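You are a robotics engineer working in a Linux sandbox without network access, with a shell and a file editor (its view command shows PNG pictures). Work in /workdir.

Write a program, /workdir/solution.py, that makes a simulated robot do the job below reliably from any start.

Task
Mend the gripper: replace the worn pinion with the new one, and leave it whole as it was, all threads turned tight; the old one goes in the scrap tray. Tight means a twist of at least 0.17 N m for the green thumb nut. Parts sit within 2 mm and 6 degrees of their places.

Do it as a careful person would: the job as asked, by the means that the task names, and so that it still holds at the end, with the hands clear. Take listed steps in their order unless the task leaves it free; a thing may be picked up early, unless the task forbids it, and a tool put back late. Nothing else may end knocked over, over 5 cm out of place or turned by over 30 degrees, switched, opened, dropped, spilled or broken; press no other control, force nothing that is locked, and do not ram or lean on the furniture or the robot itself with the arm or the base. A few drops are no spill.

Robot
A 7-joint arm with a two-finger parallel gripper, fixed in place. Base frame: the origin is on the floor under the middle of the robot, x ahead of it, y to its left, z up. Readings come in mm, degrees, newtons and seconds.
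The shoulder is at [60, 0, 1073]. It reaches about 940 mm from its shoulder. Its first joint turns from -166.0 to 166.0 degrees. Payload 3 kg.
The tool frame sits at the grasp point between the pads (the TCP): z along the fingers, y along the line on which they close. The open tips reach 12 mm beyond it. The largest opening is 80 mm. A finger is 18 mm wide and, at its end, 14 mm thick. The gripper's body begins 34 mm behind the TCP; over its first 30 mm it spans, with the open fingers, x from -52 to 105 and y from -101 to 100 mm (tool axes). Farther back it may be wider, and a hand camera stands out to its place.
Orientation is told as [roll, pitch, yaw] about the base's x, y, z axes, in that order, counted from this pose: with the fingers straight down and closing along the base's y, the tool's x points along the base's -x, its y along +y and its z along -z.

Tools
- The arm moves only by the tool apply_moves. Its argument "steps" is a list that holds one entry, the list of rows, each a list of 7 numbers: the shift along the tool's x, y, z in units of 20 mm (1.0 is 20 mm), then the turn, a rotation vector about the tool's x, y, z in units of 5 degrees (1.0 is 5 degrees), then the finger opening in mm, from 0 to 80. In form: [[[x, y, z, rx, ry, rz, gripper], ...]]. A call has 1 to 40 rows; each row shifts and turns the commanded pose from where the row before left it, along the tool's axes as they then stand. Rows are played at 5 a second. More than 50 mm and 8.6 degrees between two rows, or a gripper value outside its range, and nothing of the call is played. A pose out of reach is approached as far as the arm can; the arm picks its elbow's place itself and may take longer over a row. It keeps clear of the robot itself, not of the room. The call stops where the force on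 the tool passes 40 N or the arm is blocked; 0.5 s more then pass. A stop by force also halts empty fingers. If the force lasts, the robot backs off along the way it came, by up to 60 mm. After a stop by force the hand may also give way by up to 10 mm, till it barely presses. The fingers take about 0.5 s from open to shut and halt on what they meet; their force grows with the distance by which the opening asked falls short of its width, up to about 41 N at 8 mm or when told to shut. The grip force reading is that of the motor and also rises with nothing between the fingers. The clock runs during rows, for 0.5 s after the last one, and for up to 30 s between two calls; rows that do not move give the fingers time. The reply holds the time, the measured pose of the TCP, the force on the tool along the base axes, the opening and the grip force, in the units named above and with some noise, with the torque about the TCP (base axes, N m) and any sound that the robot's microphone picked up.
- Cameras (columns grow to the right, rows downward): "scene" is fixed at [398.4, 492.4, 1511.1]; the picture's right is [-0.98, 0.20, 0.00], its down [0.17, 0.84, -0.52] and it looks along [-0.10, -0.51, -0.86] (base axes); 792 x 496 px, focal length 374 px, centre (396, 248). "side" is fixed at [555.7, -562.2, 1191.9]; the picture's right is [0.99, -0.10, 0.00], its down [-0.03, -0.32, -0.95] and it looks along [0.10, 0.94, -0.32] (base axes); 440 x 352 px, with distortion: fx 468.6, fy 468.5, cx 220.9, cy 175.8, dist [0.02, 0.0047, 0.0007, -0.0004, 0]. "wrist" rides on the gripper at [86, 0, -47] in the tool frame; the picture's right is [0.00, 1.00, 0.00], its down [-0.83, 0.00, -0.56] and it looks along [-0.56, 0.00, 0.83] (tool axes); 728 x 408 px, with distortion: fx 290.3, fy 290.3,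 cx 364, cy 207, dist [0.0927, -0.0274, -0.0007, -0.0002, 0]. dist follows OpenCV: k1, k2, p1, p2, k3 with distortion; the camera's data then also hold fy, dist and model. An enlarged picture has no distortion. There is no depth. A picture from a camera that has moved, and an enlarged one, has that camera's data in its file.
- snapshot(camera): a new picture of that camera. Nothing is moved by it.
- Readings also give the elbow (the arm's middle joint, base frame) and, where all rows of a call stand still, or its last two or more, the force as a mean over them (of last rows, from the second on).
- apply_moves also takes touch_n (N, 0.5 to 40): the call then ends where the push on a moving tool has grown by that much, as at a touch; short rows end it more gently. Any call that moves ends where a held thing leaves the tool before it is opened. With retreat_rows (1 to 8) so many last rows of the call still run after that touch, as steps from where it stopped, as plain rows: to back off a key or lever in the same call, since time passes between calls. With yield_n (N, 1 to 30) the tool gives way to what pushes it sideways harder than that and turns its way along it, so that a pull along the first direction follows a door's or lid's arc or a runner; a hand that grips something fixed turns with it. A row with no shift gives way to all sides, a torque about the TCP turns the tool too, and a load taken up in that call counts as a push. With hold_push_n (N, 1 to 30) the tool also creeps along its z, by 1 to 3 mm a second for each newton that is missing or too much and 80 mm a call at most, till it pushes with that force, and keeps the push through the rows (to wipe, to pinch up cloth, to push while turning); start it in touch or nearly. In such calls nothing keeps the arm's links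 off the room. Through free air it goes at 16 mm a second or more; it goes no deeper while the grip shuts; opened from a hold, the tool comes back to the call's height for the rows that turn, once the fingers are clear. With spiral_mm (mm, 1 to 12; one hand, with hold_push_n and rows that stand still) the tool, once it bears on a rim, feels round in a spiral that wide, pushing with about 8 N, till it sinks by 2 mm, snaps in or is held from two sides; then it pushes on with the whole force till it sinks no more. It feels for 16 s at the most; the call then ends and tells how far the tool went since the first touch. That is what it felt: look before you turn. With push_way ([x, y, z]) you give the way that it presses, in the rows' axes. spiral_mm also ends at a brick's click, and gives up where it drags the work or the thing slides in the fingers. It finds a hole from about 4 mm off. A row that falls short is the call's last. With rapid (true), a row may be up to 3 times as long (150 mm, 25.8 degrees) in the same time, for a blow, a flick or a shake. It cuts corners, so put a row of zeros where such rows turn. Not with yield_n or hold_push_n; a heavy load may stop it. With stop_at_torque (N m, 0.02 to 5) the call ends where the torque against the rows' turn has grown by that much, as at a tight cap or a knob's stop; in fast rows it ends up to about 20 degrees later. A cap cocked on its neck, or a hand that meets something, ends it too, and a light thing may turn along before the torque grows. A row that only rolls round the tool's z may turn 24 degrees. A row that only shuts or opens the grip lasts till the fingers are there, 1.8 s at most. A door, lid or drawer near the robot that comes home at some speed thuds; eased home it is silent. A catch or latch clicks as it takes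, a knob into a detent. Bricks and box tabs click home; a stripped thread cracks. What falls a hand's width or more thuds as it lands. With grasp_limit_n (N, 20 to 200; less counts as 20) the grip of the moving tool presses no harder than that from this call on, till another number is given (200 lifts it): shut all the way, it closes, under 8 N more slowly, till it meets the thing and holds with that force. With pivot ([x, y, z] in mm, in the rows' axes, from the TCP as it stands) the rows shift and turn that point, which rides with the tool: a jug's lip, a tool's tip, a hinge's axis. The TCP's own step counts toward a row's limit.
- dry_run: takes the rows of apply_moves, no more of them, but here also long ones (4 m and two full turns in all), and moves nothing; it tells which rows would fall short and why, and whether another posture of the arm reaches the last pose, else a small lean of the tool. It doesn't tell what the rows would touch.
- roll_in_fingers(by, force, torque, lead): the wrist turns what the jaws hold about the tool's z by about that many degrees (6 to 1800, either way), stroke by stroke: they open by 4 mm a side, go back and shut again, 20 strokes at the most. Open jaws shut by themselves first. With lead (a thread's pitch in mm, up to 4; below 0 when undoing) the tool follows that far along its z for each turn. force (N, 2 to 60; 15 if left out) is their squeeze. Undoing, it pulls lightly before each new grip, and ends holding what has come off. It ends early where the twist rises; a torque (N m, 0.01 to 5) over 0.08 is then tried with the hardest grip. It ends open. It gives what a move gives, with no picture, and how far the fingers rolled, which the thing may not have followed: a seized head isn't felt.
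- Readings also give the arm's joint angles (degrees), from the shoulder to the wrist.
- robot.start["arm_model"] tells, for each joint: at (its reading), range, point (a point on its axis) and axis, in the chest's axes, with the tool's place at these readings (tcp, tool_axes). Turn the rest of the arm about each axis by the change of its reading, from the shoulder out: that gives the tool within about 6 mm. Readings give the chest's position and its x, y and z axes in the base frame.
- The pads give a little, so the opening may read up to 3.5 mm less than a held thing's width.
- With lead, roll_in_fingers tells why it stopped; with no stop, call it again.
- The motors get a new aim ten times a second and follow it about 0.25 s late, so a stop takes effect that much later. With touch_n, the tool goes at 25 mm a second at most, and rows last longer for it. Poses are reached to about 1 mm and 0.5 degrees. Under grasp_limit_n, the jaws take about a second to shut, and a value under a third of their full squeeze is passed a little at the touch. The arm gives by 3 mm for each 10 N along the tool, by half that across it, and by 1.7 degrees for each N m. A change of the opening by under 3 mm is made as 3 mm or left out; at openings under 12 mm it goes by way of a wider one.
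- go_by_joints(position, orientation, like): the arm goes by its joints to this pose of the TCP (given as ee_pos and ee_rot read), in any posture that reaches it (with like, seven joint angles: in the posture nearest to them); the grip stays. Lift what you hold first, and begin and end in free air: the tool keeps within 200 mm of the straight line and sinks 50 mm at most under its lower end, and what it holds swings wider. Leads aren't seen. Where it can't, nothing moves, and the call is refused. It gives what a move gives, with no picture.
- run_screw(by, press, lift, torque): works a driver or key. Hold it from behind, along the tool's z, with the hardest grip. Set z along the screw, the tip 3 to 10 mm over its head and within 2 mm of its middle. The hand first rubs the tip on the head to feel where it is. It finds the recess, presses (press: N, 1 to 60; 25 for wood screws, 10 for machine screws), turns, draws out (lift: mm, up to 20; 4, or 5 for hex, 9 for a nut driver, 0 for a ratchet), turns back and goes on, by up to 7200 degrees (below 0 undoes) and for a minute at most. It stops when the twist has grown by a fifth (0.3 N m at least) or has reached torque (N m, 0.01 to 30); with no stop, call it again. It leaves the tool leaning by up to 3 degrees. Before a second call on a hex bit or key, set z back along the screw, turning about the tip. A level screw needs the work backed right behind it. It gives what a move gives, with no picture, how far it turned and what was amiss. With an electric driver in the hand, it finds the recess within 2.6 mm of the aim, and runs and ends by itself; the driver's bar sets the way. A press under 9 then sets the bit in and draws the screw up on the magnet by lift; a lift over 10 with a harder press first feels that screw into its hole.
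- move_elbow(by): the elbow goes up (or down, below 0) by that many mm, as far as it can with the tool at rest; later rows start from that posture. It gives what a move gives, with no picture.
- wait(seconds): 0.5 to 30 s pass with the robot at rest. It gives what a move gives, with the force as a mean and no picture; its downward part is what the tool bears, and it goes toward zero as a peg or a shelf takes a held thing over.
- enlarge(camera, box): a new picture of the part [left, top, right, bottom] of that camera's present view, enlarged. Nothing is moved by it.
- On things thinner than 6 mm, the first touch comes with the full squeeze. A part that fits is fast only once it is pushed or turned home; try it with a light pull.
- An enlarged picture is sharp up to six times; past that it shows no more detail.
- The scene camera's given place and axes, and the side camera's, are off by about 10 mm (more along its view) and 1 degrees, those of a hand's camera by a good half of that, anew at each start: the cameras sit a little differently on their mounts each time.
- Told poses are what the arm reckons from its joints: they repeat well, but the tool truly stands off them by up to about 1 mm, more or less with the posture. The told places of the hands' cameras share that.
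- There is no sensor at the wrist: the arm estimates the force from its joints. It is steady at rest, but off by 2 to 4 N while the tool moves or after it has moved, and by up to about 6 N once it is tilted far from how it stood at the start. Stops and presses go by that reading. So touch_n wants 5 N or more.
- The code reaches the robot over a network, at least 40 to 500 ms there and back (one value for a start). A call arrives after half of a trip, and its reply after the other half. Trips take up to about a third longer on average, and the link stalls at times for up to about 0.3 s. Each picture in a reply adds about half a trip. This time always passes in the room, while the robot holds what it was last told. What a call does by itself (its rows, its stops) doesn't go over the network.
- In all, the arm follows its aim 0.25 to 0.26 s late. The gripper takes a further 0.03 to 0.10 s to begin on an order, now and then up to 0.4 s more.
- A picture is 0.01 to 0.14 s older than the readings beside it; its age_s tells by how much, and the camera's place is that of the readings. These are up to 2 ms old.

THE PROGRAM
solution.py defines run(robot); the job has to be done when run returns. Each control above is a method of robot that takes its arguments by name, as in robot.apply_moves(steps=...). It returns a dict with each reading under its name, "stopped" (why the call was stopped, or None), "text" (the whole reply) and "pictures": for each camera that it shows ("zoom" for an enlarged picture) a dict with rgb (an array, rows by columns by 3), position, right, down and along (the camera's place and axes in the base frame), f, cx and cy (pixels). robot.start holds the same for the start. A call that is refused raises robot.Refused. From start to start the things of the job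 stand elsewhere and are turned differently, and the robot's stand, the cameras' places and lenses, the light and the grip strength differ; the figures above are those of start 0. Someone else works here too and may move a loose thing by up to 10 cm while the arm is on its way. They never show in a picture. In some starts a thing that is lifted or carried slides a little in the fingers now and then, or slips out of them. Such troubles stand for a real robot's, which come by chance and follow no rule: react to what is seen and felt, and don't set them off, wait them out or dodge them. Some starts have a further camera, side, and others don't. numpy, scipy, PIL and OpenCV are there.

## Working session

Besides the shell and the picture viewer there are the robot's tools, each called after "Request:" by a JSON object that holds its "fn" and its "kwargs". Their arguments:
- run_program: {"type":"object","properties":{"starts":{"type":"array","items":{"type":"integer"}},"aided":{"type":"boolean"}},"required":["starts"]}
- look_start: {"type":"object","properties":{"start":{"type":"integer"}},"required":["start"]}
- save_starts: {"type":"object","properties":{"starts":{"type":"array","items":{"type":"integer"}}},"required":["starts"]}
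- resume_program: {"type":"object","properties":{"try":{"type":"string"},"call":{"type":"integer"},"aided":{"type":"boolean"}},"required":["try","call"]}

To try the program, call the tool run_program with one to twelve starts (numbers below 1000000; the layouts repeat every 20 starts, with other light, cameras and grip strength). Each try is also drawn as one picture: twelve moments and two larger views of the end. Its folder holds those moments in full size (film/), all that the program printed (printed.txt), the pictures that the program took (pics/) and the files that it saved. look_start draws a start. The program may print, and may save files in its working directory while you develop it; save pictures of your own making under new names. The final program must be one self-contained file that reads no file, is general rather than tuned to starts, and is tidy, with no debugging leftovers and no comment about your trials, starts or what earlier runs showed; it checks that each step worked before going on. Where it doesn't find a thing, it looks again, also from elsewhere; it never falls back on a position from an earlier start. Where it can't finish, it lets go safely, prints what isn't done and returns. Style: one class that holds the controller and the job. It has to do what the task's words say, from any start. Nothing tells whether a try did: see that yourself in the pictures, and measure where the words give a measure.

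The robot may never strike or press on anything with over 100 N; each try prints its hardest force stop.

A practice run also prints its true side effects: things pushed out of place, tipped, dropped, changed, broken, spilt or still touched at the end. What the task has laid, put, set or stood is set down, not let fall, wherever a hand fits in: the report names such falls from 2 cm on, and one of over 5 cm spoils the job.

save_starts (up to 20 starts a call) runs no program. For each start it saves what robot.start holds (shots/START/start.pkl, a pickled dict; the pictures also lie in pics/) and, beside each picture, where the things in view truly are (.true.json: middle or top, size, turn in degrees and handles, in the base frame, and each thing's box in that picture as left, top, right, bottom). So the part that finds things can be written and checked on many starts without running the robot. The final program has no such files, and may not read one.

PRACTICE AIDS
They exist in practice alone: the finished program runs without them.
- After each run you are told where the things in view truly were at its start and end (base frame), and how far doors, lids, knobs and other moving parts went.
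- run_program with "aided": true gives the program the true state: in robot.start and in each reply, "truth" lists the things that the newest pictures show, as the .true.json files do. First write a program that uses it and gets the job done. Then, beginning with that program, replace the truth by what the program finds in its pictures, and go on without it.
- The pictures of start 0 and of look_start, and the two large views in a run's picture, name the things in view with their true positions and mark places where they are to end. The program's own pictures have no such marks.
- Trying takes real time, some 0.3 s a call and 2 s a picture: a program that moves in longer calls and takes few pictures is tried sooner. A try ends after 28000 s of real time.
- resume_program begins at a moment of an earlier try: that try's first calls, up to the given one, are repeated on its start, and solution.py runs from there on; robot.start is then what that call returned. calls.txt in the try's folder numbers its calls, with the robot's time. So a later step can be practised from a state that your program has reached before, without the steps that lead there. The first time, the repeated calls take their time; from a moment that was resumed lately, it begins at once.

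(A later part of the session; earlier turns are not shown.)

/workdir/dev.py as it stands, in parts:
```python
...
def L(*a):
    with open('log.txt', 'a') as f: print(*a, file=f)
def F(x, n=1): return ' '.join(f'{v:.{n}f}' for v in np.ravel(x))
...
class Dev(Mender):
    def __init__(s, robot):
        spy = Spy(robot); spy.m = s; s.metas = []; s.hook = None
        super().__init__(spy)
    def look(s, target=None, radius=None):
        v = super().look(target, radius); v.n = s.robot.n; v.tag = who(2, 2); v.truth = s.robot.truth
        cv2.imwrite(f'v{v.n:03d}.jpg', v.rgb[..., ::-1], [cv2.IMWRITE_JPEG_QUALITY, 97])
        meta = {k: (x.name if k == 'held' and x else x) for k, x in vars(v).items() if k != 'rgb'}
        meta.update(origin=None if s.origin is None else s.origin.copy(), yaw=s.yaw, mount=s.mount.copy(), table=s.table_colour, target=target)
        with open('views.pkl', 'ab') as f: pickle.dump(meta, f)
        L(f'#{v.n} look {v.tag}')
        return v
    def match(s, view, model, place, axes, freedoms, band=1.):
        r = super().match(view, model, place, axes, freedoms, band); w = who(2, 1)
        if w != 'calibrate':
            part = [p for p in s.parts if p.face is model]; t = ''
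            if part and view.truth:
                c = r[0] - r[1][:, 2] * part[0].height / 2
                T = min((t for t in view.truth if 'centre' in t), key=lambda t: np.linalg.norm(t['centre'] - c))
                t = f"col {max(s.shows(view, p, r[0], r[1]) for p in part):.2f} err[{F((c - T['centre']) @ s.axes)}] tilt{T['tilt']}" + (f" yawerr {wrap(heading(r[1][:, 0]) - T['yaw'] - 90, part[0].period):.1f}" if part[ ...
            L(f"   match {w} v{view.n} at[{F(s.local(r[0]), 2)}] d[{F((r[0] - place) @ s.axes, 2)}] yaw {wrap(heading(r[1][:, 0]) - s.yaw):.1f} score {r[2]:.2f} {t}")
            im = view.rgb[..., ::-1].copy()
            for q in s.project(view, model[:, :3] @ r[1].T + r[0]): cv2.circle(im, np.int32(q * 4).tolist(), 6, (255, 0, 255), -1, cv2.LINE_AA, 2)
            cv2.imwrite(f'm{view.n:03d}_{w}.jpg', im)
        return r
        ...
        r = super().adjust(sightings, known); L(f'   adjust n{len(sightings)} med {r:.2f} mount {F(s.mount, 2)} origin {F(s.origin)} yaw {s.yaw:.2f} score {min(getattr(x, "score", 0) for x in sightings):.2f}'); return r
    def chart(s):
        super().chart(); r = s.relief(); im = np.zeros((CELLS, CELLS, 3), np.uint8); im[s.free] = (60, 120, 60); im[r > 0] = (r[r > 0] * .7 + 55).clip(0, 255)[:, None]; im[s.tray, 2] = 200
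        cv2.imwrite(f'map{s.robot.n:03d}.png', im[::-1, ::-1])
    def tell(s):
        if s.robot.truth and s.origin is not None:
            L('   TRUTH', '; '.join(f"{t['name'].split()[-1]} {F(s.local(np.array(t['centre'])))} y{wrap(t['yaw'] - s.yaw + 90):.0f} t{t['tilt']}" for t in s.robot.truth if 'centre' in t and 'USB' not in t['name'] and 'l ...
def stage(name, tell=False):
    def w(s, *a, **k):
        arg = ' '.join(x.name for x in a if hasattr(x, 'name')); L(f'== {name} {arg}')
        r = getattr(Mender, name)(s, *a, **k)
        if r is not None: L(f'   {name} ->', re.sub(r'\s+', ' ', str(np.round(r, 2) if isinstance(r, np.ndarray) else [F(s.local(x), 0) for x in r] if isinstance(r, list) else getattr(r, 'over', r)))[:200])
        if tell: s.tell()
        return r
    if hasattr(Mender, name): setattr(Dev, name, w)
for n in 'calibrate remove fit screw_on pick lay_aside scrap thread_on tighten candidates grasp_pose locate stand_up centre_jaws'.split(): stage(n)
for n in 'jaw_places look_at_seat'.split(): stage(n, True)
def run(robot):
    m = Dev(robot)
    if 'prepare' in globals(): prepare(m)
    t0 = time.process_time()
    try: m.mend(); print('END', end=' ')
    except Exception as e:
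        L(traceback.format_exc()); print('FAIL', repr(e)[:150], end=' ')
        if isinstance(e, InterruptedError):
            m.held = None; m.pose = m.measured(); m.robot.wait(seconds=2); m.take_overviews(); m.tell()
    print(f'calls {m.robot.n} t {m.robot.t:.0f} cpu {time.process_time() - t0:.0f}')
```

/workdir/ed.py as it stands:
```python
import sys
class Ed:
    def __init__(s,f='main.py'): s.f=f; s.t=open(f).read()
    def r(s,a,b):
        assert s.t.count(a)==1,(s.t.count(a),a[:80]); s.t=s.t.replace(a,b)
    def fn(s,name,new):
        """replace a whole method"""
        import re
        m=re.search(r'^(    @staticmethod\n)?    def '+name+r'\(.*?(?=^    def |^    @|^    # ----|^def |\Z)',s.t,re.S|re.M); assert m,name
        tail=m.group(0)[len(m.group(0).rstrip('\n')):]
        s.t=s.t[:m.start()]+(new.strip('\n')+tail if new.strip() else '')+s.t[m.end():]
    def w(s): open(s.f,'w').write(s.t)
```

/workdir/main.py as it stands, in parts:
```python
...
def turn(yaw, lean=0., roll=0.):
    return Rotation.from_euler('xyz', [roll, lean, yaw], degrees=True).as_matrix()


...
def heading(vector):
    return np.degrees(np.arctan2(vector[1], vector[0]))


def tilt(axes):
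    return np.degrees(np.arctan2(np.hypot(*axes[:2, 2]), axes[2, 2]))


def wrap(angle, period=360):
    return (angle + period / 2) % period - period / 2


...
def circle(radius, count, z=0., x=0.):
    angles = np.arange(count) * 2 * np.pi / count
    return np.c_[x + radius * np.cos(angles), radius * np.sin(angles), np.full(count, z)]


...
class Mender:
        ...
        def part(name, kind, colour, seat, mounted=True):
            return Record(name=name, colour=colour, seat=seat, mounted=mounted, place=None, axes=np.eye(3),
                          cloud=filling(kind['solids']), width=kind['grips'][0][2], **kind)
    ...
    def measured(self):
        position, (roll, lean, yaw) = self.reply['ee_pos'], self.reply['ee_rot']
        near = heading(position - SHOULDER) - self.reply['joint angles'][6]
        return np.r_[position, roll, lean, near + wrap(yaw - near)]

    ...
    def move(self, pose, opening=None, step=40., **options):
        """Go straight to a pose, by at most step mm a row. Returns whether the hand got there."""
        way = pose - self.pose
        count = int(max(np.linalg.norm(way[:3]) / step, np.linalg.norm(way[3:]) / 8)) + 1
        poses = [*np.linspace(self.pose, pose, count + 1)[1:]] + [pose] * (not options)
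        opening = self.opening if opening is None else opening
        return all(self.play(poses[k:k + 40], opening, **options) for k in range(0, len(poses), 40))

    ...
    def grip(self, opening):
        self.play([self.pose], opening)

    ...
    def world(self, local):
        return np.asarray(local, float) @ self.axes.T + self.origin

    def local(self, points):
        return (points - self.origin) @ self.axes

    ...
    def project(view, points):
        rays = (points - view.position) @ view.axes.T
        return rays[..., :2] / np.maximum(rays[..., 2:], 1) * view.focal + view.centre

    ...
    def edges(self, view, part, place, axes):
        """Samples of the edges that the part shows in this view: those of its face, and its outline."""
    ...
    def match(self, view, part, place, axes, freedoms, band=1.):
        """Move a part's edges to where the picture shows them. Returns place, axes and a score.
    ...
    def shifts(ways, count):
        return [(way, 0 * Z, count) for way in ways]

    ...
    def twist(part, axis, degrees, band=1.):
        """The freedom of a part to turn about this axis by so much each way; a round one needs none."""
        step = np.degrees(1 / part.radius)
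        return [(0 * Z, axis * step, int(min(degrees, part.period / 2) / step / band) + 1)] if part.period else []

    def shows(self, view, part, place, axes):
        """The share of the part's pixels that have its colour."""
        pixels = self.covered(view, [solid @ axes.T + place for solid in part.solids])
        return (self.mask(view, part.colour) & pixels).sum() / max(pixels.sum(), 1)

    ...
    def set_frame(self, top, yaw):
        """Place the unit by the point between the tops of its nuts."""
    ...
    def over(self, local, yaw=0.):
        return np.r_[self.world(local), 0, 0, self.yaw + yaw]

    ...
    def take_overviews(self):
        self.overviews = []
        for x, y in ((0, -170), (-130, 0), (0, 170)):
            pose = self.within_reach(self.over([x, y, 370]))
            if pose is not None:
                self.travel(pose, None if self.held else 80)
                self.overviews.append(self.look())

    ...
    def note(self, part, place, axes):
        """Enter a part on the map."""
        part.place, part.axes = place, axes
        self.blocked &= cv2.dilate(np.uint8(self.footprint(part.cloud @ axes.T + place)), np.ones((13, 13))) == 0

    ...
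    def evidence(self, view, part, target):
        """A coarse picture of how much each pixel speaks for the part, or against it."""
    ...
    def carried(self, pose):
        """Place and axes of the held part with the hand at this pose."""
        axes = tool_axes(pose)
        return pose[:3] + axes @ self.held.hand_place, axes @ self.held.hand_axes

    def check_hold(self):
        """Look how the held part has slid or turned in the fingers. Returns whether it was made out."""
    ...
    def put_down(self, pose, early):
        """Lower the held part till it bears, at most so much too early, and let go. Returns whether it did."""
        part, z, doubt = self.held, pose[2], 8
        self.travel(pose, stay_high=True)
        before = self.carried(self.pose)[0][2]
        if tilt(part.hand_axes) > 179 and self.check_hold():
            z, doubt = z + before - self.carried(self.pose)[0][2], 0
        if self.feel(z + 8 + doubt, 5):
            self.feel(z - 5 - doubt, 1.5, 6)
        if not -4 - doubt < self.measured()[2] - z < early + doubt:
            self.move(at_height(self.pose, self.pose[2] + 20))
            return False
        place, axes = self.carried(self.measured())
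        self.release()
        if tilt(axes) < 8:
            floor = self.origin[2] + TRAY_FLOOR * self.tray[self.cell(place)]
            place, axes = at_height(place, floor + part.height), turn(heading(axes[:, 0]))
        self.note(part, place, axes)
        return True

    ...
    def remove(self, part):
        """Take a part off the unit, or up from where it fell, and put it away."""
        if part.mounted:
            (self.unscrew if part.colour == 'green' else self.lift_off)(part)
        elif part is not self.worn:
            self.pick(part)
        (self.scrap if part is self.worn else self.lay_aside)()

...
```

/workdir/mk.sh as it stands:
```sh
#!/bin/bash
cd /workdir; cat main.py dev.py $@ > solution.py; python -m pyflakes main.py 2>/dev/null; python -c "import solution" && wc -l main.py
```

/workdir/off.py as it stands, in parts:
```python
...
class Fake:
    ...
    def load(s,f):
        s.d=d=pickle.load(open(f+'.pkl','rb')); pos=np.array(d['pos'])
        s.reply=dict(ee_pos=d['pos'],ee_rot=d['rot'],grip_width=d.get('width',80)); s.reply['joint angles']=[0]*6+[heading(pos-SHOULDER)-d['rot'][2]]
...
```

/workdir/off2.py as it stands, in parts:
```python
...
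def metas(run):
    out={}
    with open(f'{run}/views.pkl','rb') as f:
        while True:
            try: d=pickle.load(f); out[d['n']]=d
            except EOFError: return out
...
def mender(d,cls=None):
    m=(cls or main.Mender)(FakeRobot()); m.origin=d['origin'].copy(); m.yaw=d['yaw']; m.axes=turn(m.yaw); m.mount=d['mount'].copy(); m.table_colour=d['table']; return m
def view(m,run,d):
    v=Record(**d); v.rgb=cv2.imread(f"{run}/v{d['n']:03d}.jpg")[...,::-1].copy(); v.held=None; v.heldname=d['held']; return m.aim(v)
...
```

```bash
cd /workdir; python - <<'EOF'
from ed import Ed
e=Ed()
e.r('''                part.place, part.axes = self.world(part.seat), self.seat_axes(part)

    def seat_axes(self, part):
        return self.axes @ turn(90 * (part.period < 90))
''','''                part.place, part.axes = self.world(part.seat), self.axes
''')
e.r("seat + 6 * Z, self.seat_axes(part), freedoms","seat + 6 * Z, self.axes, freedoms")
e.r("wrap(heading(self.seat_axes(part)[:, 0]) - heading(axes[:, 0]), part.period)","wrap(self.yaw - heading(axes[:, 0]), part.period)")
e.w()
EOF
cat > t5.py <<'EOF'
from off2 import *
import re,collections,time
res=collections.defaultdict(list)
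for run in sorted(glob.glob('runs/015_*'))[int(sys.argv[1])::2]:
    M=metas(run); cur=None
    for line in open(run+'/log.txt'):
        a=re.match(r'== (remove|fit|screw_on) (.*)',line)
        if a: cur=a[2].strip()
        a=re.search(r'match (\w+) v(\d+) at\[(.*?)\] d\[(.*?)\] yaw (\S+) score (\S+) col \S+ err\[(.*?)\]',line)
        if not a: continue
        w,n=a[1],int(a[2]); at,dd,err=(np.array(a[k].split(),float) for k in (3,4,7))
        if np.linalg.norm(err)>8: continue
        m=mender(M[n]); v=view(m,run,M[n]); part=[p for p in m.parts if p.name==cur][0]; yaw=m.yaw+float(a[5]); ax=turn(yaw+2); p0=m.world(at-dd); t0=time.time()
        if part is m.bridge and w in('inspect','pick'): p0[2]-=.4
        if w=='inspect': r=m.match(v,part,p0+[3,-2,0],ax,m.shifts([X,Y],6)+m.twist(part,Z,15,1.5),1.5)
        elif w=='pick': r=m.match(v,part,p0,turn(yaw),m.shifts([X,Y],4))
        elif w=='check_hold': r=m.match(v,part,p0,ax,m.shifts([Z],7)+m.shifts(v.tool.T[:2] if part is m.bridge else v.tool.T[1:2],1)+m.twist(part,Z,12))
        else: r=m.match(v,part,p0,m.axes,m.shifts([Z],9)+m.shifts([m.axes[:,1]],1)+m.twist(part,Z,13))
        dif=m.local(r[0])-at
        res[w,cur.split()[-1] if 'pinion' not in cur else cur].append(np.r_[float(a[6]),r[2],m.shows(v,part,r[0],r[1]),err,err+dif,wrap(heading(r[1][:,0])-yaw,part.period or 1e-9),time.time()-t0])
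pickle.dump(res,open(f'v/res{sys.argv[1]}.pkl','wb'))
EOF
python t5.py 0 & python t5.py 1; wait; cat > t5b.py <<'EOF'
import pickle,numpy as np
a,b=(pickle.load(open(f'v/res{k}.pkl','rb')) for k in (0,1))
np.set_printoptions(precision=2,suppress=True,linewidth=200)
for k in sorted(set(a)|set(b)):
    x=np.array(a[k]+b[k]); print('%-28s'%' '.join(k),len(x),'old sc %.2f new min %.2f med %.2f col %.2f'%(np.median(x[:,0]),x[:,1].min(),np.median(x[:,1]),x[:,2].min()),'old',x[:,3:6].mean(0),x[:,3:6].std(0),'new',x[:,6:9].mean(0),x[:,6:9].std(0),'dyaw %.1f t %.1f'%(abs(x[:,9]).max(),x[:,10].max()))
EOF
python t5b.py
```

```text
check_hold bridge            24 old sc 0.26 new min 0.60 med 0.67 col 0.29 old [ 0.14 -0.19  0.8 ] [0.99 1.02 0.93] new [0.09 0.26 0.47] [0.54 0.67 0.38] dyaw 1.9 t 0.8
check_hold collar            19 old sc 0.41 new min 0.40 med 0.53 col 0.44 old [ 0.1  -0.06  0.97] [0.67 0.74 0.6 ] new [ 0.08 -0.05  1.02] [0.65 0.74 0.56] dyaw 0.0 t 0.2
check_hold new pinion        12 old sc 0.34 new min 0.22 med 0.36 col 0.25 old [0.02 0.1  0.94] [0.95 0.66 0.45] new [0.07 0.12 0.96] [0.84 0.63 0.45] dyaw 1.6 t 0.5
check_hold nut               34 old sc 0.37 new min 0.32 med 0.46 col 0.89 old [-0.02  0.06  0.95] [0.49 0.79 0.54] new [-0.04  0.04  1.02] [0.49 0.79 0.52] dyaw 0.0 t 0.2
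check_hold worn pinion       10 old sc 0.24 new min 0.13 med 0.22 col 0.67 old [0.13 0.27 0.94] [0.55 0.79 0.67] new [0.02 0.34 1.22] [0.57 0.88 1.55] dyaw 11.8 t 0.5
inspect bridge               9 old sc 0.55 new min 0.55 med 0.61 col 0.56 old [-0.03 -0.1   0.41] [0.67 0.6  0.32] new [-0.06 -0.12  0.01] [0.74 0.7  0.32] dyaw 0.3 t 0.7
inspect collar               10 old sc 0.34 new min 0.31 med 0.36 col 0.83 old [0.08 0.16 0.89] [0.56 0.56 0.31] new [0.08 0.19 0.89] [0.65 0.58 0.31] dyaw 0.0 t 0.2
inspect new pinion           13 old sc 0.66 new min 0.54 med 0.59 col 0.80 old [-0.02  0.04  0.37] [0.52 0.5  0.28] new [0.03 0.01 0.37] [0.53 0.5  0.28] dyaw 0.2 t 1.0
inspect nut                  12 old sc 0.52 new min 0.36 med 0.41 col 0.86 old [-0.2  -0.25  1.03] [0.34 0.77 0.24] new [-0.19 -0.23  1.03] [0.35 0.79 0.24] dyaw 0.0 t 0.2
look_at_seat bridge          6 old sc 0.51 new min 0.49 med 0.60 col 0.88 old [-0.45  0.08  0.35] [0.32 0.55 0.5 ] new [-0.45  0.05  0.32] [0.32 0.56 0.5 ] dyaw 0.5 t 0.4
look_at_seat collar          9 old sc 0.55 new min 0.54 med 0.55 col 0.80 old [-0.13  0.01  1.74] [0.52 0.67 0.4 ] new [-0.13 -0.    1.73] [0.52 0.69 0.37] dyaw 0.0 t 0.2
look_at_seat new pinion      10 old sc 0.52 new min 0.43 med 0.47 col 0.84 old [-0.08 -0.02  0.87] [0.56 0.65 0.45] new [-0.08 -0.03  0.86] [0.56 0.64 0.44] dyaw 0.1 t 0.6
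look_at_seat nut             10 old sc 0.43 new min 0.42 med 0.44 col 0.90 old [-0.26 -0.4   1.07] [0.62 0.62 0.36] new [-0.26 -0.43  1.1 ] [0.62 0.61 0.36] dyaw 0.0 t 0.2
pick bridge                  8 old sc 0.24 new min 0.58 med 0.61 col 0.35 old [0.07 0.18 0.49] [0.65 0.64 0.25] new [-0.05  0.16  0.09] [0.66 0.59 0.25] dyaw 0.0 t 0.2
pick collar                  10 old sc 0.32 new min 0.33 med 0.42 col 0.75 old [ 0.59 -0.49  0.89] [0.82 1.34 0.31] new [ 0.64 -0.53  0.89] [0.87 1.38 0.31] dyaw 0.0 t 0.2
pick new pinion              10 old sc 0.36 new min 0.34 med 0.37 col 0.23 old [0.45 0.17 0.39] [0.88 0.7  0.31] new [0.44 0.16 0.39] [0.86 0.69 0.31] dyaw 0.0 t 0.3
pick nut                     11 old sc 0.39 new min 0.41 med 0.48 col 0.96 old [ 0.58 -0.19  1.04] [0.58 0.97 0.25] new [ 0.61 -0.18  1.04] [0.61 0.96 0.25] dyaw 0.0 t 0.2
```

```bash
cd /workdir; python - <<'EOF'
from ed import Ed
e=Ed()
e.r("if tilt(part.hand_axes) > 179 and self.check_hold():","if tilt(part.hand_axes) > 179 and part is not self.worn and self.check_hold():")
e.w()
e=Ed('dev.py')
e.r("part = [p for p in s.parts if p.face is model]; t = ''","part = [p for p in s.parts if p is model]; t = ''")
e.r("s.project(view, model[:, :3] @ r[1].T + r[0])","s.project(view, s.edges(view, model, r[0], r[1])[:, :3] @ r[1].T + r[0])")
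e.r("meta = {k: (x.name if k == 'held' and x else x) for k, x in vars(v).items() if k != 'rgb'}","meta = {k: x for k, x in vars(v).items() if k != 'rgb'}; s.recent.append(v); s.recent = s.recent[-6:]\n        meta.update(held=s.held and s.held.name, parts=[(p.name, p.mounted, p.place, p.axes) for p in s.parts])")
e.r("s.hook = None","s.hook = None; s.recent = []")
e.r("    def chart(s):",'''    def evidence(s, view, part, target):
        r = super().evidence(view, part, target); r.view = view; return r
    def fit_shape(s, sights, part, middle):
        t0 = time.process_time(); place, axes, score = r = super().fit_shape(sights, part, middle); c = place - axes[:, 2] * part.height / 2; t = ''
        T = [t for t in s.robot.truth or [] if 'centre' in t and part.name.split()[-1] in t['name']]
        if T: T = min(T, key=lambda t: np.linalg.norm(t['centre'] - c)); t = f"true {T['name']} err[{F((c - T['centre']) @ s.axes)}] tilt{T['tilt']}"
        L(f"   SHAPE {part.name} views {[x.view.n for x in sights]} from[{F(s.local(middle))}] at[{F(s.local(c))}] tilt {tilt(axes):.0f} x[{F(axes[:, 0] @ s.axes, 2)}] score {score:.2f} {t} cpu {time.process_time() - t0:.0f}")
        ims = []
        for x in sights:
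            im = x.view.rgb[..., ::-1].copy()
            for q in s.project(x.view, s.edges(x.view, part, place, axes)[len(part.face):, :3] @ axes.T + place): cv2.circle(im, np.int32(q * 4).tolist(), 5, (255, 0, 255), -1, cv2.LINE_AA, 2)
            ims.append(im[:, 110:618])
        cv2.imwrite(f's{s.robot.n:03d}.jpg', np.hstack(ims)); pickle.dump((s.blocked, s.tray, s.free), open(f's{s.robot.n:03d}.pkl', 'wb'))
        return r
    def best_grasp(s, part, tried):
        t0 = time.process_time(); g = super().best_grasp(part, tried)
        L(f"   GRASP {part.name} [{F(s.local(g.pose[:3]))}] [{F(g.pose[3:])}] grip {g.grip[0]},{g.grip[2]} straight {g.straight} cost {g.cost:.0f} cpu {time.process_time() - t0:.1f}"); return g
    def put_down(s, pose, early):
        L(f"   PUT {s.held.name} [{F(s.local(pose[:3]))}] [{F(pose[3:])}] tilt {tilt(s.carried(pose)[1]):.0f}"); return super().put_down(pose, early)
    def chart(s):''')
e.r("for n in 'calibrate remove fit screw_on pick lay_aside scrap thread_on tighten candidates grasp_pose locate stand_up centre_jaws'.split(): stage(n)","for n in 'calibrate remove fit screw_on pick lay_aside scrap thread_on tighten candidates locate survey restore_jaws free_hand'.split(): stage(n)")
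e.r("        r = getattr(Mender, name)(s, *a, **k)\n","        try: r = getattr(Mender, name)(s, *a, **k)\n        except RuntimeError as x:\n            if name in ('remove', 'fit'): L('TROUBLE', name, arg, x)\n            raise\n")
e.r("""        if isinstance(e, InterruptedError):
            m.held = None; m.pose = m.measured(); m.robot.wait(seconds=2); m.take_overviews(); m.tell()
""","")
e.r("    def w(s, *a, **k):\n","    def w(s, *a, **k):\n")
e.r("    if hasattr(Mender, name): setattr(Dev, name, w)","    w.__name__ = name\n    if hasattr(Mender, name): setattr(Dev, name, w)")
e.w()
EOF
cat > x3.py <<'EOF'


# practice only: let parts fall over the unit, to have states to recover from
def prepare(m):
    rng = np.random.default_rng(int(abs(m.pose[:3].sum() * 977 + m.lens['rgb'].sum())) % 2 ** 31)
    names = [p.name for p in (*m.nuts, m.bridge, m.collar, m.worn)]
    order = [(n, 'off') for n in names] + [(n, 'on') for n in ('new pinion', 'collar', 'bridge', 'near nut', 'far nut')]
    plan = [c for c in order if rng.random() < .45]; L('PLAN', plan)
    play = m.play
    def dropping(poses, opening, **options):
        key = m.held and (m.held.name, 'on' if (m.held.name, 'seen') in plan else 'off')
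        if m.held and not options and key in plan and len(poses) > 2:
            a, b = m.local(m.pose[:3]), m.local(poses[-1][:3])
            way = [t for t in np.linspace(0, 1, 50) if abs((a + t * (b - a))[0]) < 65 and abs((a + t * (b - a))[1]) < 70 and (a + t * (b - a))[2] > 100]
            if way and (np.linalg.norm((b - a)[:2]) > 30 or rng.random() < .25):
                plan.remove(key); t = rng.choice(way); end = poses[-1]; at = m.pose + t * (end - m.pose)
                m.move(at); L('DROP', key, F(m.local(at[:3])))
                on = (end - at) * min(1, 12 / (np.linalg.norm(end - at) + 1e-6))
                play([at + on, at + 2 * on], m.held.span + 6); m.grip(0)
        return play(poses, opening, **options)
    m.play = dropping
    fit = m.fit
    def fitting(part):
        if (part.name, 'seen') not in plan: plan.append((part.name, 'seen'))
        return fit(part)
    fitting.__name__ = 'fit'; m.fit = fitting
EOF
./mk.sh x3.py; cat > t6.py <<'EOF'
from off2 import *
import time
run='runs/015_start35'; M=metas(run); m=mender(M[124]); m.set_frame(m.world([0,0,109]),m.yaw)
for p in (*m.nuts,m.bridge): p.mounted=False; p.place=None
vs=[view(m,run,M[n]) for n in (120,122,124)]
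for part,t in ((m.bridge,[0,10,90]),(m.new,[-160,-8,11]),(m.nuts[0],[-116,60,6])):
    tg=m.world(t); S=[m.evidence(v,part,tg) for v in vs]; t0=time.time(); pl,ax,sc=m.fit_shape(S,part,tg); print(part.name,m.local(pl-ax[:,2]*part.height/2).round(1),tilt(ax),(ax[:,0]@m.axes).round(2),sc,time.time()-t0)
    m.note(part,pl,ax); m.pose=m.over([0,0,200]); t0=time.time(); g=m.best_grasp(part,[]); print(m.local(g.pose[:3]),g.pose[3:],g.grip,g.cost,time.time()-t0)
EOF
python t6.py
```

```text
1184 main.pyTraceback (most recent call last):
  File "/workdir/t6.py", line 7, in <module>
    tg=m.world(t); S=[m.evidence(v,part,tg) for v in vs]; t0=time.time(); pl,ax,sc=m.fit_shape(S,part,tg); print(part.name,m.local(pl-ax[:,2]*part.height/2).round(1),tilt(ax),(ax[:,0]@m.axes).round(2),sc,time.time()-t0)
                                                                                   ~~~~~~~~~~~^^^^^^^^^^^
  File "/workdir/main.py", line 742, in fit_shape
    fit = differential_evolution(lambda guess: -tally(guess)[0],
                                 [(-reach, reach)] * 3 + [(-200, 200), (-10, 190), (-100, 100)],
                                 'randtobest1bin', 120, tol=.005, recombination=.9, seed=0, polish=False)
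    return fun(*args, **kwargs)
    with DifferentialEvolutionSolver(func, bounds, args=args,
         ~~~~~~~~~~~~~~~~~~~~~~~~~~~^^^^^^^^^^^^^^^^^^^^^^^^^
                                     strategy=strategy,
                                     ^^^^^^^^^^^^^^^^^^
    ...<11 lines>...
                                     integrality=integrality,
                                     ^^^^^^^^^^^^^^^^^^^^^^^^
                                     vectorized=vectorized) as solver:
                                     ^^^^^^^^^^^^^^^^^^^^^^
    raise ValueError("Please select a valid mutation strategy")
ValueError: Please select a valid mutation strategy
```

```bash
cd /workdir; python - <<'EOF'
from ed import Ed
e=Ed()
e.r("""                                     'randtobest1bin', 120, tol=.005, recombination=.9, seed=0, polish=False)""","""                                     strategy='randtobest1bin', maxiter=120, recombination=.9, seed=0, polish=False)""")
e.w()
EOF
python t6.py
```

```text
bridge [ 2.6 22.8 80.2] 118.30682017131409 [-1.    0.04 -0.08] 0.20975778196073205 6.987732410430908Traceback (most recent call last):
  File "/workdir/t6.py", line 8, in <module>
    m.note(part,pl,ax); m.pose=m.over([0,0,200]); t0=time.time(); g=m.best_grasp(part,[]); print(m.local(g.pose[:3]),g.pose[3:],g.grip,g.cost,time.time()-t0)
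                                                                    ~~~~~~~~~~~~^^^^^^^^^
  File "/workdir/main.py", line 885, in best_grasp
    raise RuntimeError('there is no room to take it')
RuntimeError: there is no room to take it
```

```bash
cd /workdir; ./mk.sh x3.py
```

```text
1184 main.py
```

Request:
{"fn": "run_program", "kwargs": {"starts": [1,3,4,5,7,9,10,11,12,14,17,18], "aided": true}}

```text
start 1: the program ran to its end; ended at 603 s after 299 calls; force stops 0; side effects: none; picture: runs/017_start1/film.png
truly, at the start (base frame, mm): gripper jaw middle [575.0, 221.0, 811.0], turned -45.0 degrees; gripper jaw middle [549.0, 225.0, 811.0], turned 135.0 degrees; pinion middle [436.0, 186.0, 731.0], turned 126.0 degrees; gripper bridge middle [562.0, 223.0, 810.0], turned -45.0 degrees; green thumb nut middle [528.0, 189.0, 822.0], turned -45.0 degrees; green thumb nut middle [596.0, 257.0, 822.0], turned -45.0 degrees; worn pinion middle [562.0, 223.0, 789.0], turned -45.0 degrees; scrap top [513.0, 98.0, 724.0], turned 95.0 degrees; scrap tray middle [513.0, 98.0, 734.0], turned 95.0 degrees; USB cable connector middle [629.0, -195.0, 723.0], turned -135.0 degrees
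truly, at the end (base frame, mm): gripper jaw middle [575.0, 221.0, 811.0], turned -46.0 degrees; gripper jaw middle [549.0, 225.0, 811.0], turned 135.0 degrees; pinion middle [562.0, 223.0, 789.0], turned -123.0 degrees; brass collar middle [585.0, 212.0, 792.0], turned 30.0 degrees; gripper bridge middle [653.0, -31.0, 740.0], turned -16.0 degrees; green thumb nut middle [414.0, 273.0, 726.0], turned 18.0 degrees; green thumb nut middle [674.0, 286.0, 726.0], turned 14.0 degrees; worn pinion middle [515.0, 97.0, 735.0], turned -155.0 degrees; scrap top [513.0, 98.0, 724.0], turned 95.0 degrees; scrap tray middle [513.0, 98.0, 734.0], turned 95.0 degrees; gripper leaflet middle [873.0, 372.0, 853.0], turned -54.0 degrees
Trouble with the bridge: it slipped out of the fingers.
Trouble with the collar: it slipped out of the fingers.
Trouble with the collar: there is no room to take it.
Trouble with the collar: there is no room to take it.
Trouble with the collar: there is no room to take it.
Stopped: the troubles with the collar did not end.
Not done: fit the collar, fit the bridge, fit the near nut, fit the far nut
END calls 299 t 602 cpu 84

start 3: the program ran to its end; ended at 145 s after 77 calls; force stops 0; side effects: none; picture: runs/017_start3/film.png
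truly, at the start (base frame, mm): gripper jaw middle [575.0, 362.0, 811.0], turned -45.0 degrees; gripper jaw middle [549.0, 366.0, 811.0], turned 135.0 degrees; pinion middle [514.0, 511.0, 731.0], turned 136.0 degrees; brass collar middle [562.0, 364.0, 804.0], turned -45.0 degrees; gripper bridge middle [562.0, 364.0, 810.0], turned -45.0 degrees; green thumb nut middle [528.0, 330.0, 822.0], turned -45.0 degrees; green thumb nut middle [596.0, 398.0, 822.0], turned -45.0 degrees; worn pinion middle [562.0, 364.0, 789.0], turned -45.0 degrees; scrap top [493.0, 251.0, 724.0], turned 3.0 degrees; scrap tray middle [493.0, 251.0, 734.0], turned 3.0 degrees
truly, at the end (base frame, mm): gripper jaw middle [575.0, 362.0, 811.0], turned -45.0 degrees; gripper jaw middle [549.0, 366.0, 811.0], turned 135.0 degrees; pinion middle [514.0, 511.0, 731.0], turned 136.0 degrees; brass collar middle [562.0, 364.0, 804.0], turned -45.0 degrees; gripper bridge middle [562.0, 364.0, 810.0], turned -45.0 degrees; green thumb nut middle [426.0, 358.0, 726.0], turned -173.0 degrees; green thumb nut middle [596.0, 398.0, 822.0], turned -45.0 degrees; worn pinion middle [562.0, 364.0, 789.0], turned -45.0 degrees; scrap top [493.0, 251.0, 724.0], turned 3.0 degrees; scrap tray middle [493.0, 251.0, 734.0], turned 3.0 degrees; gripper leaflet middle [648.0, 599.0, 853.0], turned -45.0 degrees
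Stopped: row 1 steps farther than a row can; nothing moved.
Not done: remove the near nut, remove the far nut, remove the bridge, remove the collar, remove the worn pinion, fit the new pinion, fit the collar, fit the bridge, fit the near nut, fit the far nut
END calls 76 t 145 cpu 8

start 4: the program ran to its end; ended at 1397 s after 556 calls; force stops 0; side effects: none; picture: runs/017_start4/film.png
truly, at the start (base frame, mm): gripper jaw middle [646.0, 220.0, 811.0], turned -45.0 degrees; gripper jaw middle [620.0, 225.0, 811.0], turned 135.0 degrees; pinion middle [746.0, 169.0, 731.0], turned 63.0 degrees; gripper bridge middle [633.0, 223.0, 810.0], turned -45.0 degrees; green thumb nut middle [599.0, 189.0, 822.0], turned -45.0 degrees; green thumb nut middle [667.0, 257.0, 822.0], turned -45.0 degrees; worn pinion middle [633.0, 223.0, 789.0], turned -45.0 degrees; scrap top [803.0, 81.0, 724.0], turned -45.0 degrees
truly, at the end (base frame, mm): gripper jaw middle [646.0, 220.0, 811.0], turned -45.0 degrees; gripper jaw middle [619.0, 225.0, 811.0], turned 135.0 degrees; pinion middle [746.0, 169.0, 731.0], turned 63.0 degrees; brass collar middle [633.0, 223.0, 804.0], turned -45.0 degrees; gripper bridge middle [602.0, 238.0, 806.0], turned -31.0 degrees; green thumb nut middle [588.0, 103.0, 726.0], turned -104.0 degrees; green thumb nut middle [769.0, 263.0, 726.0], turned 10.0 degrees; worn pinion middle [633.0, 223.0, 789.0], turned -45.0 degrees; scrap top [803.0, 81.0, 724.0], turned -45.0 degrees; gripper leaflet middle [923.0, 399.0, 853.0], turned -26.0 degrees; scrap tray middle [803.0, 81.0, 734.0], turned -45.0 degrees
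Trouble with the bridge: it slipped out of the fingers.
Trouble with the bridge: it was not found.
Trouble with the bridge: it was not found.
Trouble with the bridge: it was not found.
Stopped: the troubles with the bridge did not end.
Not done: remove the bridge, remove the collar, remove the worn pinion, fit the new pinion, fit the collar, fit the bridge, fit the near nut, fit the far nut
END calls 556 t 1397 cpu 429

start 5: the program ran to its end; ended at 161 s after 77 calls; force stops 0; side effects: none; picture: runs/017_start5/film.png
truly, at the start (base frame, mm): gripper jaw middle [611.0, 397.0, 811.0], turned -45.0 degrees; gripper jaw middle [584.0, 402.0, 811.0], turned 135.0 degrees; pinion middle [610.0, 190.0, 731.0], turned 158.0 degrees; brass collar middle [598.0, 400.0, 804.0], turned -45.0 degrees; gripper bridge middle [598.0, 400.0, 810.0], turned -45.0 degrees; green thumb nut middle [564.0, 366.0, 822.0], turned -45.0 degrees; green thumb nut middle [631.0, 433.0, 822.0], turned -45.0 degrees; worn pinion middle [598.0, 400.0, 789.0], turned -45.0 degrees; scrap top [767.0, 258.0, 724.0], turned -45.0 degrees
truly, at the end (base frame, mm): gripper jaw middle [611.0, 397.0, 811.0], turned -45.0 degrees; gripper jaw middle [584.0, 402.0, 811.0], turned 135.0 degrees; pinion middle [610.0, 190.0, 731.0], turned 158.0 degrees; brass collar middle [598.0, 400.0, 804.0], turned -45.0 degrees; gripper bridge middle [598.0, 400.0, 810.0], turned -45.0 degrees; green thumb nut middle [553.0, 281.0, 726.0], turned -124.0 degrees; green thumb nut middle [631.0, 433.0, 822.0], turned -45.0 degrees; worn pinion middle [598.0, 400.0, 789.0], turned -45.0 degrees; scrap top [767.0, 258.0, 724.0], turned -45.0 degrees; scrap tray middle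 [767.0, 258.0, 734.0], turned -45.0 degrees; gripper leaflet middle [701.0, 566.0, 853.0], turned -40.0 degrees
Stopped: row 1 steps farther than a row can; nothing moved.
Not done: remove the near nut, remove the far nut, remove the bridge, remove the collar, remove the worn pinion, fit the new pinion, fit the collar, fit the bridge, fit the near nut, fit the far nut
END calls 76 t 161 cpu 11

start 7: the program ran to its end; ended at 356 s after 159 calls; force stops 0; side effects: none; picture: runs/017_start7/film.png
truly, at the start (base frame, mm): gripper jaw middle [540.0, 327.0, 811.0], turned -45.0 degrees; gripper jaw middle [514.0, 331.0, 811.0], turned 135.0 degrees; pinion middle [254.0, 351.0, 731.0], turned -21.0 degrees; gripper bridge middle [527.0, 329.0, 810.0], turned -45.0 degrees; green thumb nut middle [493.0, 295.0, 822.0], turned -45.0 degrees; green thumb nut middle [561.0, 363.0, 822.0], turned -45.0 degrees; worn pinion middle [527.0, 329.0, 789.0], turned -45.0 degrees; scrap top [400.0, 257.0, 724.0], turned -97.0 degrees; scrap tray middle [400.0, 257.0, 734.0], turned -97.0 degrees
truly, at the end (base frame, mm): gripper jaw middle [540.0, 327.0, 811.0], turned -45.0 degrees; gripper jaw middle [514.0, 331.0, 811.0], turned 135.0 degrees; pinion middle [254.0, 351.0, 731.0], turned -21.0 degrees; gripper bridge middle [527.0, 329.0, 810.0], turned -45.0 degrees; green thumb nut middle [515.0, 199.0, 726.0], turned -133.0 degrees; green thumb nut middle [591.0, 350.0, 726.0], turned 9.0 degrees; worn pinion middle [527.0, 329.0, 789.0], turned -45.0 degrees; scrap top [400.0, 257.0, 724.0], turned -97.0 degrees; gripper leaflet middle [792.0, 459.0, 853.0], turned -42.0 degrees; scrap tray middle [400.0, 257.0, 734.0], turned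 -97.0 degrees
Trouble with the far nut: it slipped out of the fingers.
Trouble with the far nut: there is no room to take it.
Trouble with the far nut: there is no room to take it.
Trouble with the far nut: there is no room to take it.
Stopped: the troubles with the far nut did not end.
Not done: remove the far nut, remove the bridge, remove the collar, remove the worn pinion, fit the new pinion, fit the collar, fit the bridge, fit the near nut, fit the far nut
END calls 159 t 356 cpu 30

start 9: the program ran to its end; ended at 579 s after 311 calls; force stops 0; side effects: none; picture: runs/017_start9/film.png
truly, at the start (base frame, mm): gripper jaw middle [575.0, 291.0, 811.0], turned -45.0 degrees; gripper jaw middle [549.0, 296.0, 811.0], turned 135.0 degrees; pinion middle [520.0, 459.0, 731.0], turned 164.0 degrees; brass collar middle [562.0, 294.0, 804.0], turned -45.0 degrees; gripper bridge middle [562.0, 294.0, 810.0], turned -45.0 degrees; green thumb nut middle [528.0, 260.0, 822.0], turned -45.0 degrees; green thumb nut middle [596.0, 328.0, 822.0], turned -45.0 degrees; worn pinion middle [562.0, 294.0, 789.0], turned -45.0 degrees; scrap top [732.0, 152.0, 724.0], turned -45.0 degrees; scrap tray middle [732.0, 152.0, 734.0], turned -45.0 degrees
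truly, at the end (base frame, mm): gripper jaw middle [575.0, 291.0, 811.0], turned -45.0 degrees; gripper jaw middle [549.0, 296.0, 811.0], turned 135.0 degrees; pinion middle [520.0, 459.0, 731.0], turned 164.0 degrees; brass collar middle [562.0, 294.0, 804.0], turned -45.0 degrees; gripper bridge middle [562.0, 294.0, 810.0], turned -45.0 degrees; green thumb nut middle [516.0, 173.0, 726.0], turned -106.0 degrees; green thumb nut middle [686.0, 205.0, 726.0], turned 116.0 degrees; worn pinion middle [562.0, 294.0, 789.0], turned -45.0 degrees; scrap top [732.0, 152.0, 724.0], turned -45.0 degrees; scrap tray middle [732.0, 152.0, 734.0], turned -45.0 degrees; gripper leaflet middle [699.0, 537.0, 853.0], turned -31.0 degrees; USB cable connector middle [704.0, -116.0, 723.0], turned 45.0 degrees; USB cable connector middle [629.0, -124.0, 723.0], turned -135.0 degrees; ream of paper middle [990.0, 28.0, 746.0], turned -145.0 degrees
Trouble with the far nut: it slipped out of the fingers.
Trouble with the far nut: there is no room to take it.
Trouble with the far nut: it could not be taken.
Trouble with the far nut: it could not be taken.
Stopped: the troubles with the far nut did not end.
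Not done: remove the far nut, remove the bridge, remove the collar, remove the worn pinion, fit the new pinion, fit the collar, fit the bridge, fit the near nut, fit the far nut
END calls 311 t 579 cpu 46

start 10: the program ran to its end; ended at 149 s after 77 calls; force stops 0; side effects: none; picture: runs/017_start10/film.png
truly, at the start (base frame, mm): gripper jaw middle [681.0, 327.0, 811.0], turned -45.0 degrees; gripper jaw middle [655.0, 331.0, 811.0], turned 135.0 degrees; pinion middle [523.0, 354.0, 731.0], turned 58.0 degrees; gripper bridge middle [668.0, 329.0, 810.0], turned -45.0 degrees; green thumb nut middle [634.0, 295.0, 822.0], turned -45.0 degrees; green thumb nut middle [702.0, 363.0, 822.0], turned -45.0 degrees; worn pinion middle [668.0, 329.0, 789.0], turned -45.0 degrees; scrap top [653.0, 211.0, 724.0], turned -52.0 degrees
truly, at the end (base frame, mm): gripper jaw middle [681.0, 327.0, 811.0], turned -45.0 degrees; gripper jaw middle [655.0, 331.0, 811.0], turned 135.0 degrees; pinion middle [523.0, 354.0, 731.0], turned 58.0 degrees; gripper bridge middle [668.0, 329.0, 810.0], turned -45.0 degrees; green thumb nut middle [532.0, 278.0, 726.0], turned -142.0 degrees; green thumb nut middle [702.0, 363.0, 822.0], turned -45.0 degrees; worn pinion middle [668.0, 329.0, 789.0], turned -45.0 degrees; scrap top [653.0, 211.0, 724.0], turned -52.0 degrees; scrap tray middle [653.0, 211.0, 734.0], turned -52.0 degrees
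Stopped: row 1 steps farther than a row can; nothing moved.
Not done: remove the near nut, remove the far nut, remove the bridge, remove the collar, remove the worn pinion, fit the new pinion, fit the collar, fit the bridge, fit the near nut, fit the far nut
END calls 76 t 149 cpu 10

start 11: the program ran to its end; ended at 304 s after 155 calls; force stops 0; side effects: none; picture: runs/017_start11/film.png
truly, at the start (base frame, mm): gripper jaw middle [613.0, -251.0, 811.0], turned -90.0 degrees; gripper jaw middle [597.0, -229.0, 811.0], turned 90.0 degrees; pinion middle [592.0, -364.0, 731.0], turned -17.0 degrees; gripper bridge middle [605.0, -240.0, 810.0], turned -90.0 degrees; green thumb nut middle [557.0, -240.0, 822.0], turned -90.0 degrees; green thumb nut middle [653.0, -240.0, 822.0], turned -90.0 degrees; worn pinion middle [605.0, -240.0, 789.0], turned -90.0 degrees; scrap top [625.0, -460.0, 724.0], turned -90.0 degrees; USB cable connector middle [357.0, -582.0, 723.0], turned -180.0 degrees; USB cable connector middle [416.0, -630.0, 723.0], turned 0.0 degrees; USB cable middle [410.0, -640.0, 722.0]
truly, at the end (base frame, mm): gripper jaw middle [613.0, -251.0, 811.0], turned -90.0 degrees; gripper jaw middle [597.0, -229.0, 811.0], turned 90.0 degrees; pinion middle [592.0, -364.0, 731.0], turned -17.0 degrees; gripper bridge middle [605.0, -240.0, 810.0], turned -90.0 degrees; green thumb nut middle [488.0, -292.0, 726.0], turned -148.0 degrees; green thumb nut middle [804.0, -400.0, 726.0], turned 138.0 degrees; worn pinion middle [605.0, -240.0, 789.0], turned -90.0 degrees; scrap top [625.0, -460.0, 724.0], turned -90.0 degrees; gripper leaflet middle [874.0, -164.0, 853.0], turned -89.0 degrees; scrap tray middle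 [625.0, -460.0, 734.0], turned -90.0 degrees
Trouble with the far nut: it slipped out of the fingers.
Trouble with the far nut: there is no room to take it.
Trouble with the far nut: there is no room to take it.
Trouble with the far nut: there is no room to take it.
Stopped: the troubles with the far nut did not end.
Not done: remove the far nut, remove the bridge, remove the collar, remove the worn pinion, fit the new pinion, fit the collar, fit the bridge, fit the near nut, fit the far nut
END calls 155 t 304 cpu 25

start 12: the program ran to its end; ended at 355 s after 185 calls; force stops 0; side effects: gr nut0 on the floor; picture: runs/017_start12/film.png
truly, at the start (base frame, mm): gripper jaw middle [611.0, 397.0, 811.0], turned -45.0 degrees; gripper jaw middle [584.0, 402.0, 811.0], turned 135.0 degrees; pinion middle [482.0, 447.0, 731.0], turned -83.0 degrees; brass collar middle [598.0, 400.0, 804.0], turned -45.0 degrees; gripper bridge middle [598.0, 400.0, 810.0], turned -45.0 degrees; green thumb nut middle [564.0, 366.0, 822.0], turned -45.0 degrees; green thumb nut middle [631.0, 433.0, 822.0], turned -45.0 degrees; worn pinion middle [598.0, 400.0, 789.0], turned -45.0 degrees; scrap top [539.0, 313.0, 724.0], turned -38.0 degrees; scrap tray middle [539.0, 313.0, 734.0], turned -38.0 degrees
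truly, at the end (base frame, mm): gripper jaw middle [611.0, 397.0, 811.0], turned -45.0 degrees; gripper jaw middle [584.0, 402.0, 811.0], turned 135.0 degrees; pinion middle [482.0, 447.0, 731.0], turned -83.0 degrees; brass collar middle [598.0, 400.0, 804.0], turned -45.0 degrees; gripper bridge middle [598.0, 400.0, 810.0], turned -45.0 degrees; green thumb nut middle [685.0, 1319.0, 6.0], turned 90.0 degrees; green thumb nut middle [631.0, 433.0, 822.0], turned -45.0 degrees; worn pinion middle [598.0, 400.0, 789.0], turned -45.0 degrees; scrap top [539.0, 313.0, 724.0], turned -38.0 degrees; gripper leaflet middle [873.0, 514.0, 853.0], turned -31.0 degrees; scrap tray middle [539.0, 313.0, 734.0], turned -38.0 degrees
Trouble with the near nut: it slipped out of the fingers.
Trouble with the near nut: it was not found.
Trouble with the near nut: it was not found.
Trouble with the near nut: it was not found.
Stopped: the troubles with the near nut did not end.
Not done: remove the near nut, remove the far nut, remove the bridge, remove the collar, remove the worn pinion, fit the new pinion, fit the collar, fit the bridge, fit the near nut, fit the far nut
END calls 185 t 354 cpu 30

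start 14: the program ran to its end; ended at 343 s after 169 calls; force stops 0; side effects: none; picture: runs/017_start14/film.png
truly, at the start (base frame, mm): gripper jaw middle [646.0, 362.0, 811.0], turned -45.0 degrees; gripper jaw middle [620.0, 367.0, 811.0], turned 135.0 degrees; pinion middle [512.0, 305.0, 731.0], turned 157.0 degrees; gripper bridge middle [633.0, 364.0, 810.0], turned -45.0 degrees; green thumb nut middle [599.0, 330.0, 822.0], turned -45.0 degrees; green thumb nut middle [667.0, 398.0, 822.0], turned -45.0 degrees; worn pinion middle [633.0, 364.0, 789.0], turned -45.0 degrees; scrap top [803.0, 223.0, 724.0], turned -45.0 degrees
truly, at the end (base frame, mm): gripper jaw middle [646.0, 362.0, 811.0], turned -45.0 degrees; gripper jaw middle [620.0, 367.0, 811.0], turned 135.0 degrees; pinion middle [512.0, 305.0, 731.0], turned 157.0 degrees; gripper bridge middle [633.0, 364.0, 810.0], turned -45.0 degrees; green thumb nut middle [587.0, 246.0, 726.0], turned -114.0 degrees; green thumb nut middle [558.0, 531.0, 726.0], turned 159.0 degrees; worn pinion middle [633.0, 364.0, 789.0], turned -45.0 degrees; scrap top [803.0, 223.0, 724.0], turned -45.0 degrees; gripper leaflet middle [830.0, 489.0, 853.0], turned -33.0 degrees
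Trouble with the far nut: it slipped out of the fingers.
Trouble with the far nut: there is no room to take it.
Trouble with the far nut: there is no room to take it.
Trouble with the far nut: there is no room to take it.
Stopped: the troubles with the far nut did not end.
Not done: remove the far nut, remove the bridge, remove the collar, remove the worn pinion, fit the new pinion, fit the collar, fit the bridge, fit the near nut, fit the far nut
END calls 169 t 343 cpu 27

start 17: the program ran to its end; ended at 156 s after 81 calls; force stops 0; side effects: none; picture: runs/017_start17/film.png
truly, at the start (base frame, mm): gripper jaw middle [717.0, 362.0, 811.0], turned -45.0 degrees; gripper jaw middle [690.0, 367.0, 811.0], turned 135.0 degrees; pinion middle [698.0, 218.0, 731.0], turned -86.0 degrees; brass collar middle [704.0, 364.0, 804.0], turned -45.0 degrees; gripper bridge middle [704.0, 364.0, 810.0], turned -45.0 degrees; green thumb nut middle [670.0, 330.0, 822.0], turned -45.0 degrees; green thumb nut middle [737.0, 398.0, 822.0], turned -45.0 degrees; worn pinion middle [704.0, 364.0, 789.0], turned -45.0 degrees; scrap top [873.0, 223.0, 724.0], turned -45.0 degrees; USB cable connector middle [770.0, -53.0, 723.0], turned -135.0 degrees
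truly, at the end (base frame, mm): gripper jaw middle [717.0, 362.0, 811.0], turned -45.0 degrees; gripper jaw middle [690.0, 367.0, 811.0], turned 135.0 degrees; pinion middle [698.0, 218.0, 731.0], turned -86.0 degrees; brass collar middle [704.0, 364.0, 804.0], turned -45.0 degrees; gripper bridge middle [704.0, 364.0, 810.0], turned -45.0 degrees; green thumb nut middle [614.0, 267.0, 726.0], turned -146.0 degrees; green thumb nut middle [737.0, 398.0, 822.0], turned -45.0 degrees; worn pinion middle [704.0, 364.0, 789.0], turned -45.0 degrees; scrap top [873.0, 223.0, 724.0], turned -45.0 degrees; scrap tray middle [873.0, 223.0, 734.0], turned -45.0 degrees; gripper leaflet middle [931.0, 512.0, 853.0], turned -64.0 degrees
Stopped: row 1 steps farther than a row can; nothing moved.
Not done: remove the near nut, remove the far nut, remove the bridge, remove the collar, remove the worn pinion, fit the new pinion, fit the collar, fit the bridge, fit the near nut, fit the far nut
END calls 80 t 156 cpu 10

start 18: the program ran to its end; ended at 177 s after 77 calls; force stops 0; side effects: none; picture: runs/017_start18/film.png
truly, at the start (base frame, mm): gripper jaw middle [611.0, 327.0, 811.0], turned -45.0 degrees; gripper jaw middle [584.0, 331.0, 811.0], turned 135.0 degrees; pinion middle [461.0, 441.0, 731.0], turned -93.0 degrees; gripper bridge middle [598.0, 329.0, 810.0], turned -45.0 degrees; green thumb nut middle [564.0, 295.0, 822.0], turned -45.0 degrees; green thumb nut middle [631.0, 363.0, 822.0], turned -45.0 degrees; worn pinion middle [598.0, 329.0, 789.0], turned -45.0 degrees; scrap top [440.0, 279.0, 724.0], turned 17.0 degrees; scrap tray middle [440.0, 279.0, 734.0], turned 17.0 degrees
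truly, at the end (base frame, mm): gripper jaw middle [611.0, 327.0, 811.0], turned -45.0 degrees; gripper jaw middle [584.0, 331.0, 811.0], turned 135.0 degrees; pinion middle [461.0, 441.0, 731.0], turned -93.0 degrees; gripper bridge middle [598.0, 329.0, 810.0], turned -45.0 degrees; green thumb nut middle [553.0, 210.0, 726.0], turned -114.0 degrees; green thumb nut middle [631.0, 363.0, 822.0], turned -45.0 degrees; worn pinion middle [598.0, 329.0, 789.0], turned -45.0 degrees; scrap top [440.0, 279.0, 724.0], turned 17.0 degrees; scrap tray middle [440.0, 279.0, 734.0], turned 17.0 degrees; gripper leaflet middle [845.0, 469.0, 853.0], turned -41.0 degrees
Stopped: row 1 steps farther than a row can; nothing moved.
Not done: remove the near nut, remove the far nut, remove the bridge, remove the collar, remove the worn pinion, fit the new pinion, fit the collar, fit the bridge, fit the near nut, fit the far nut
END calls 76 t 177 cpu 8
```

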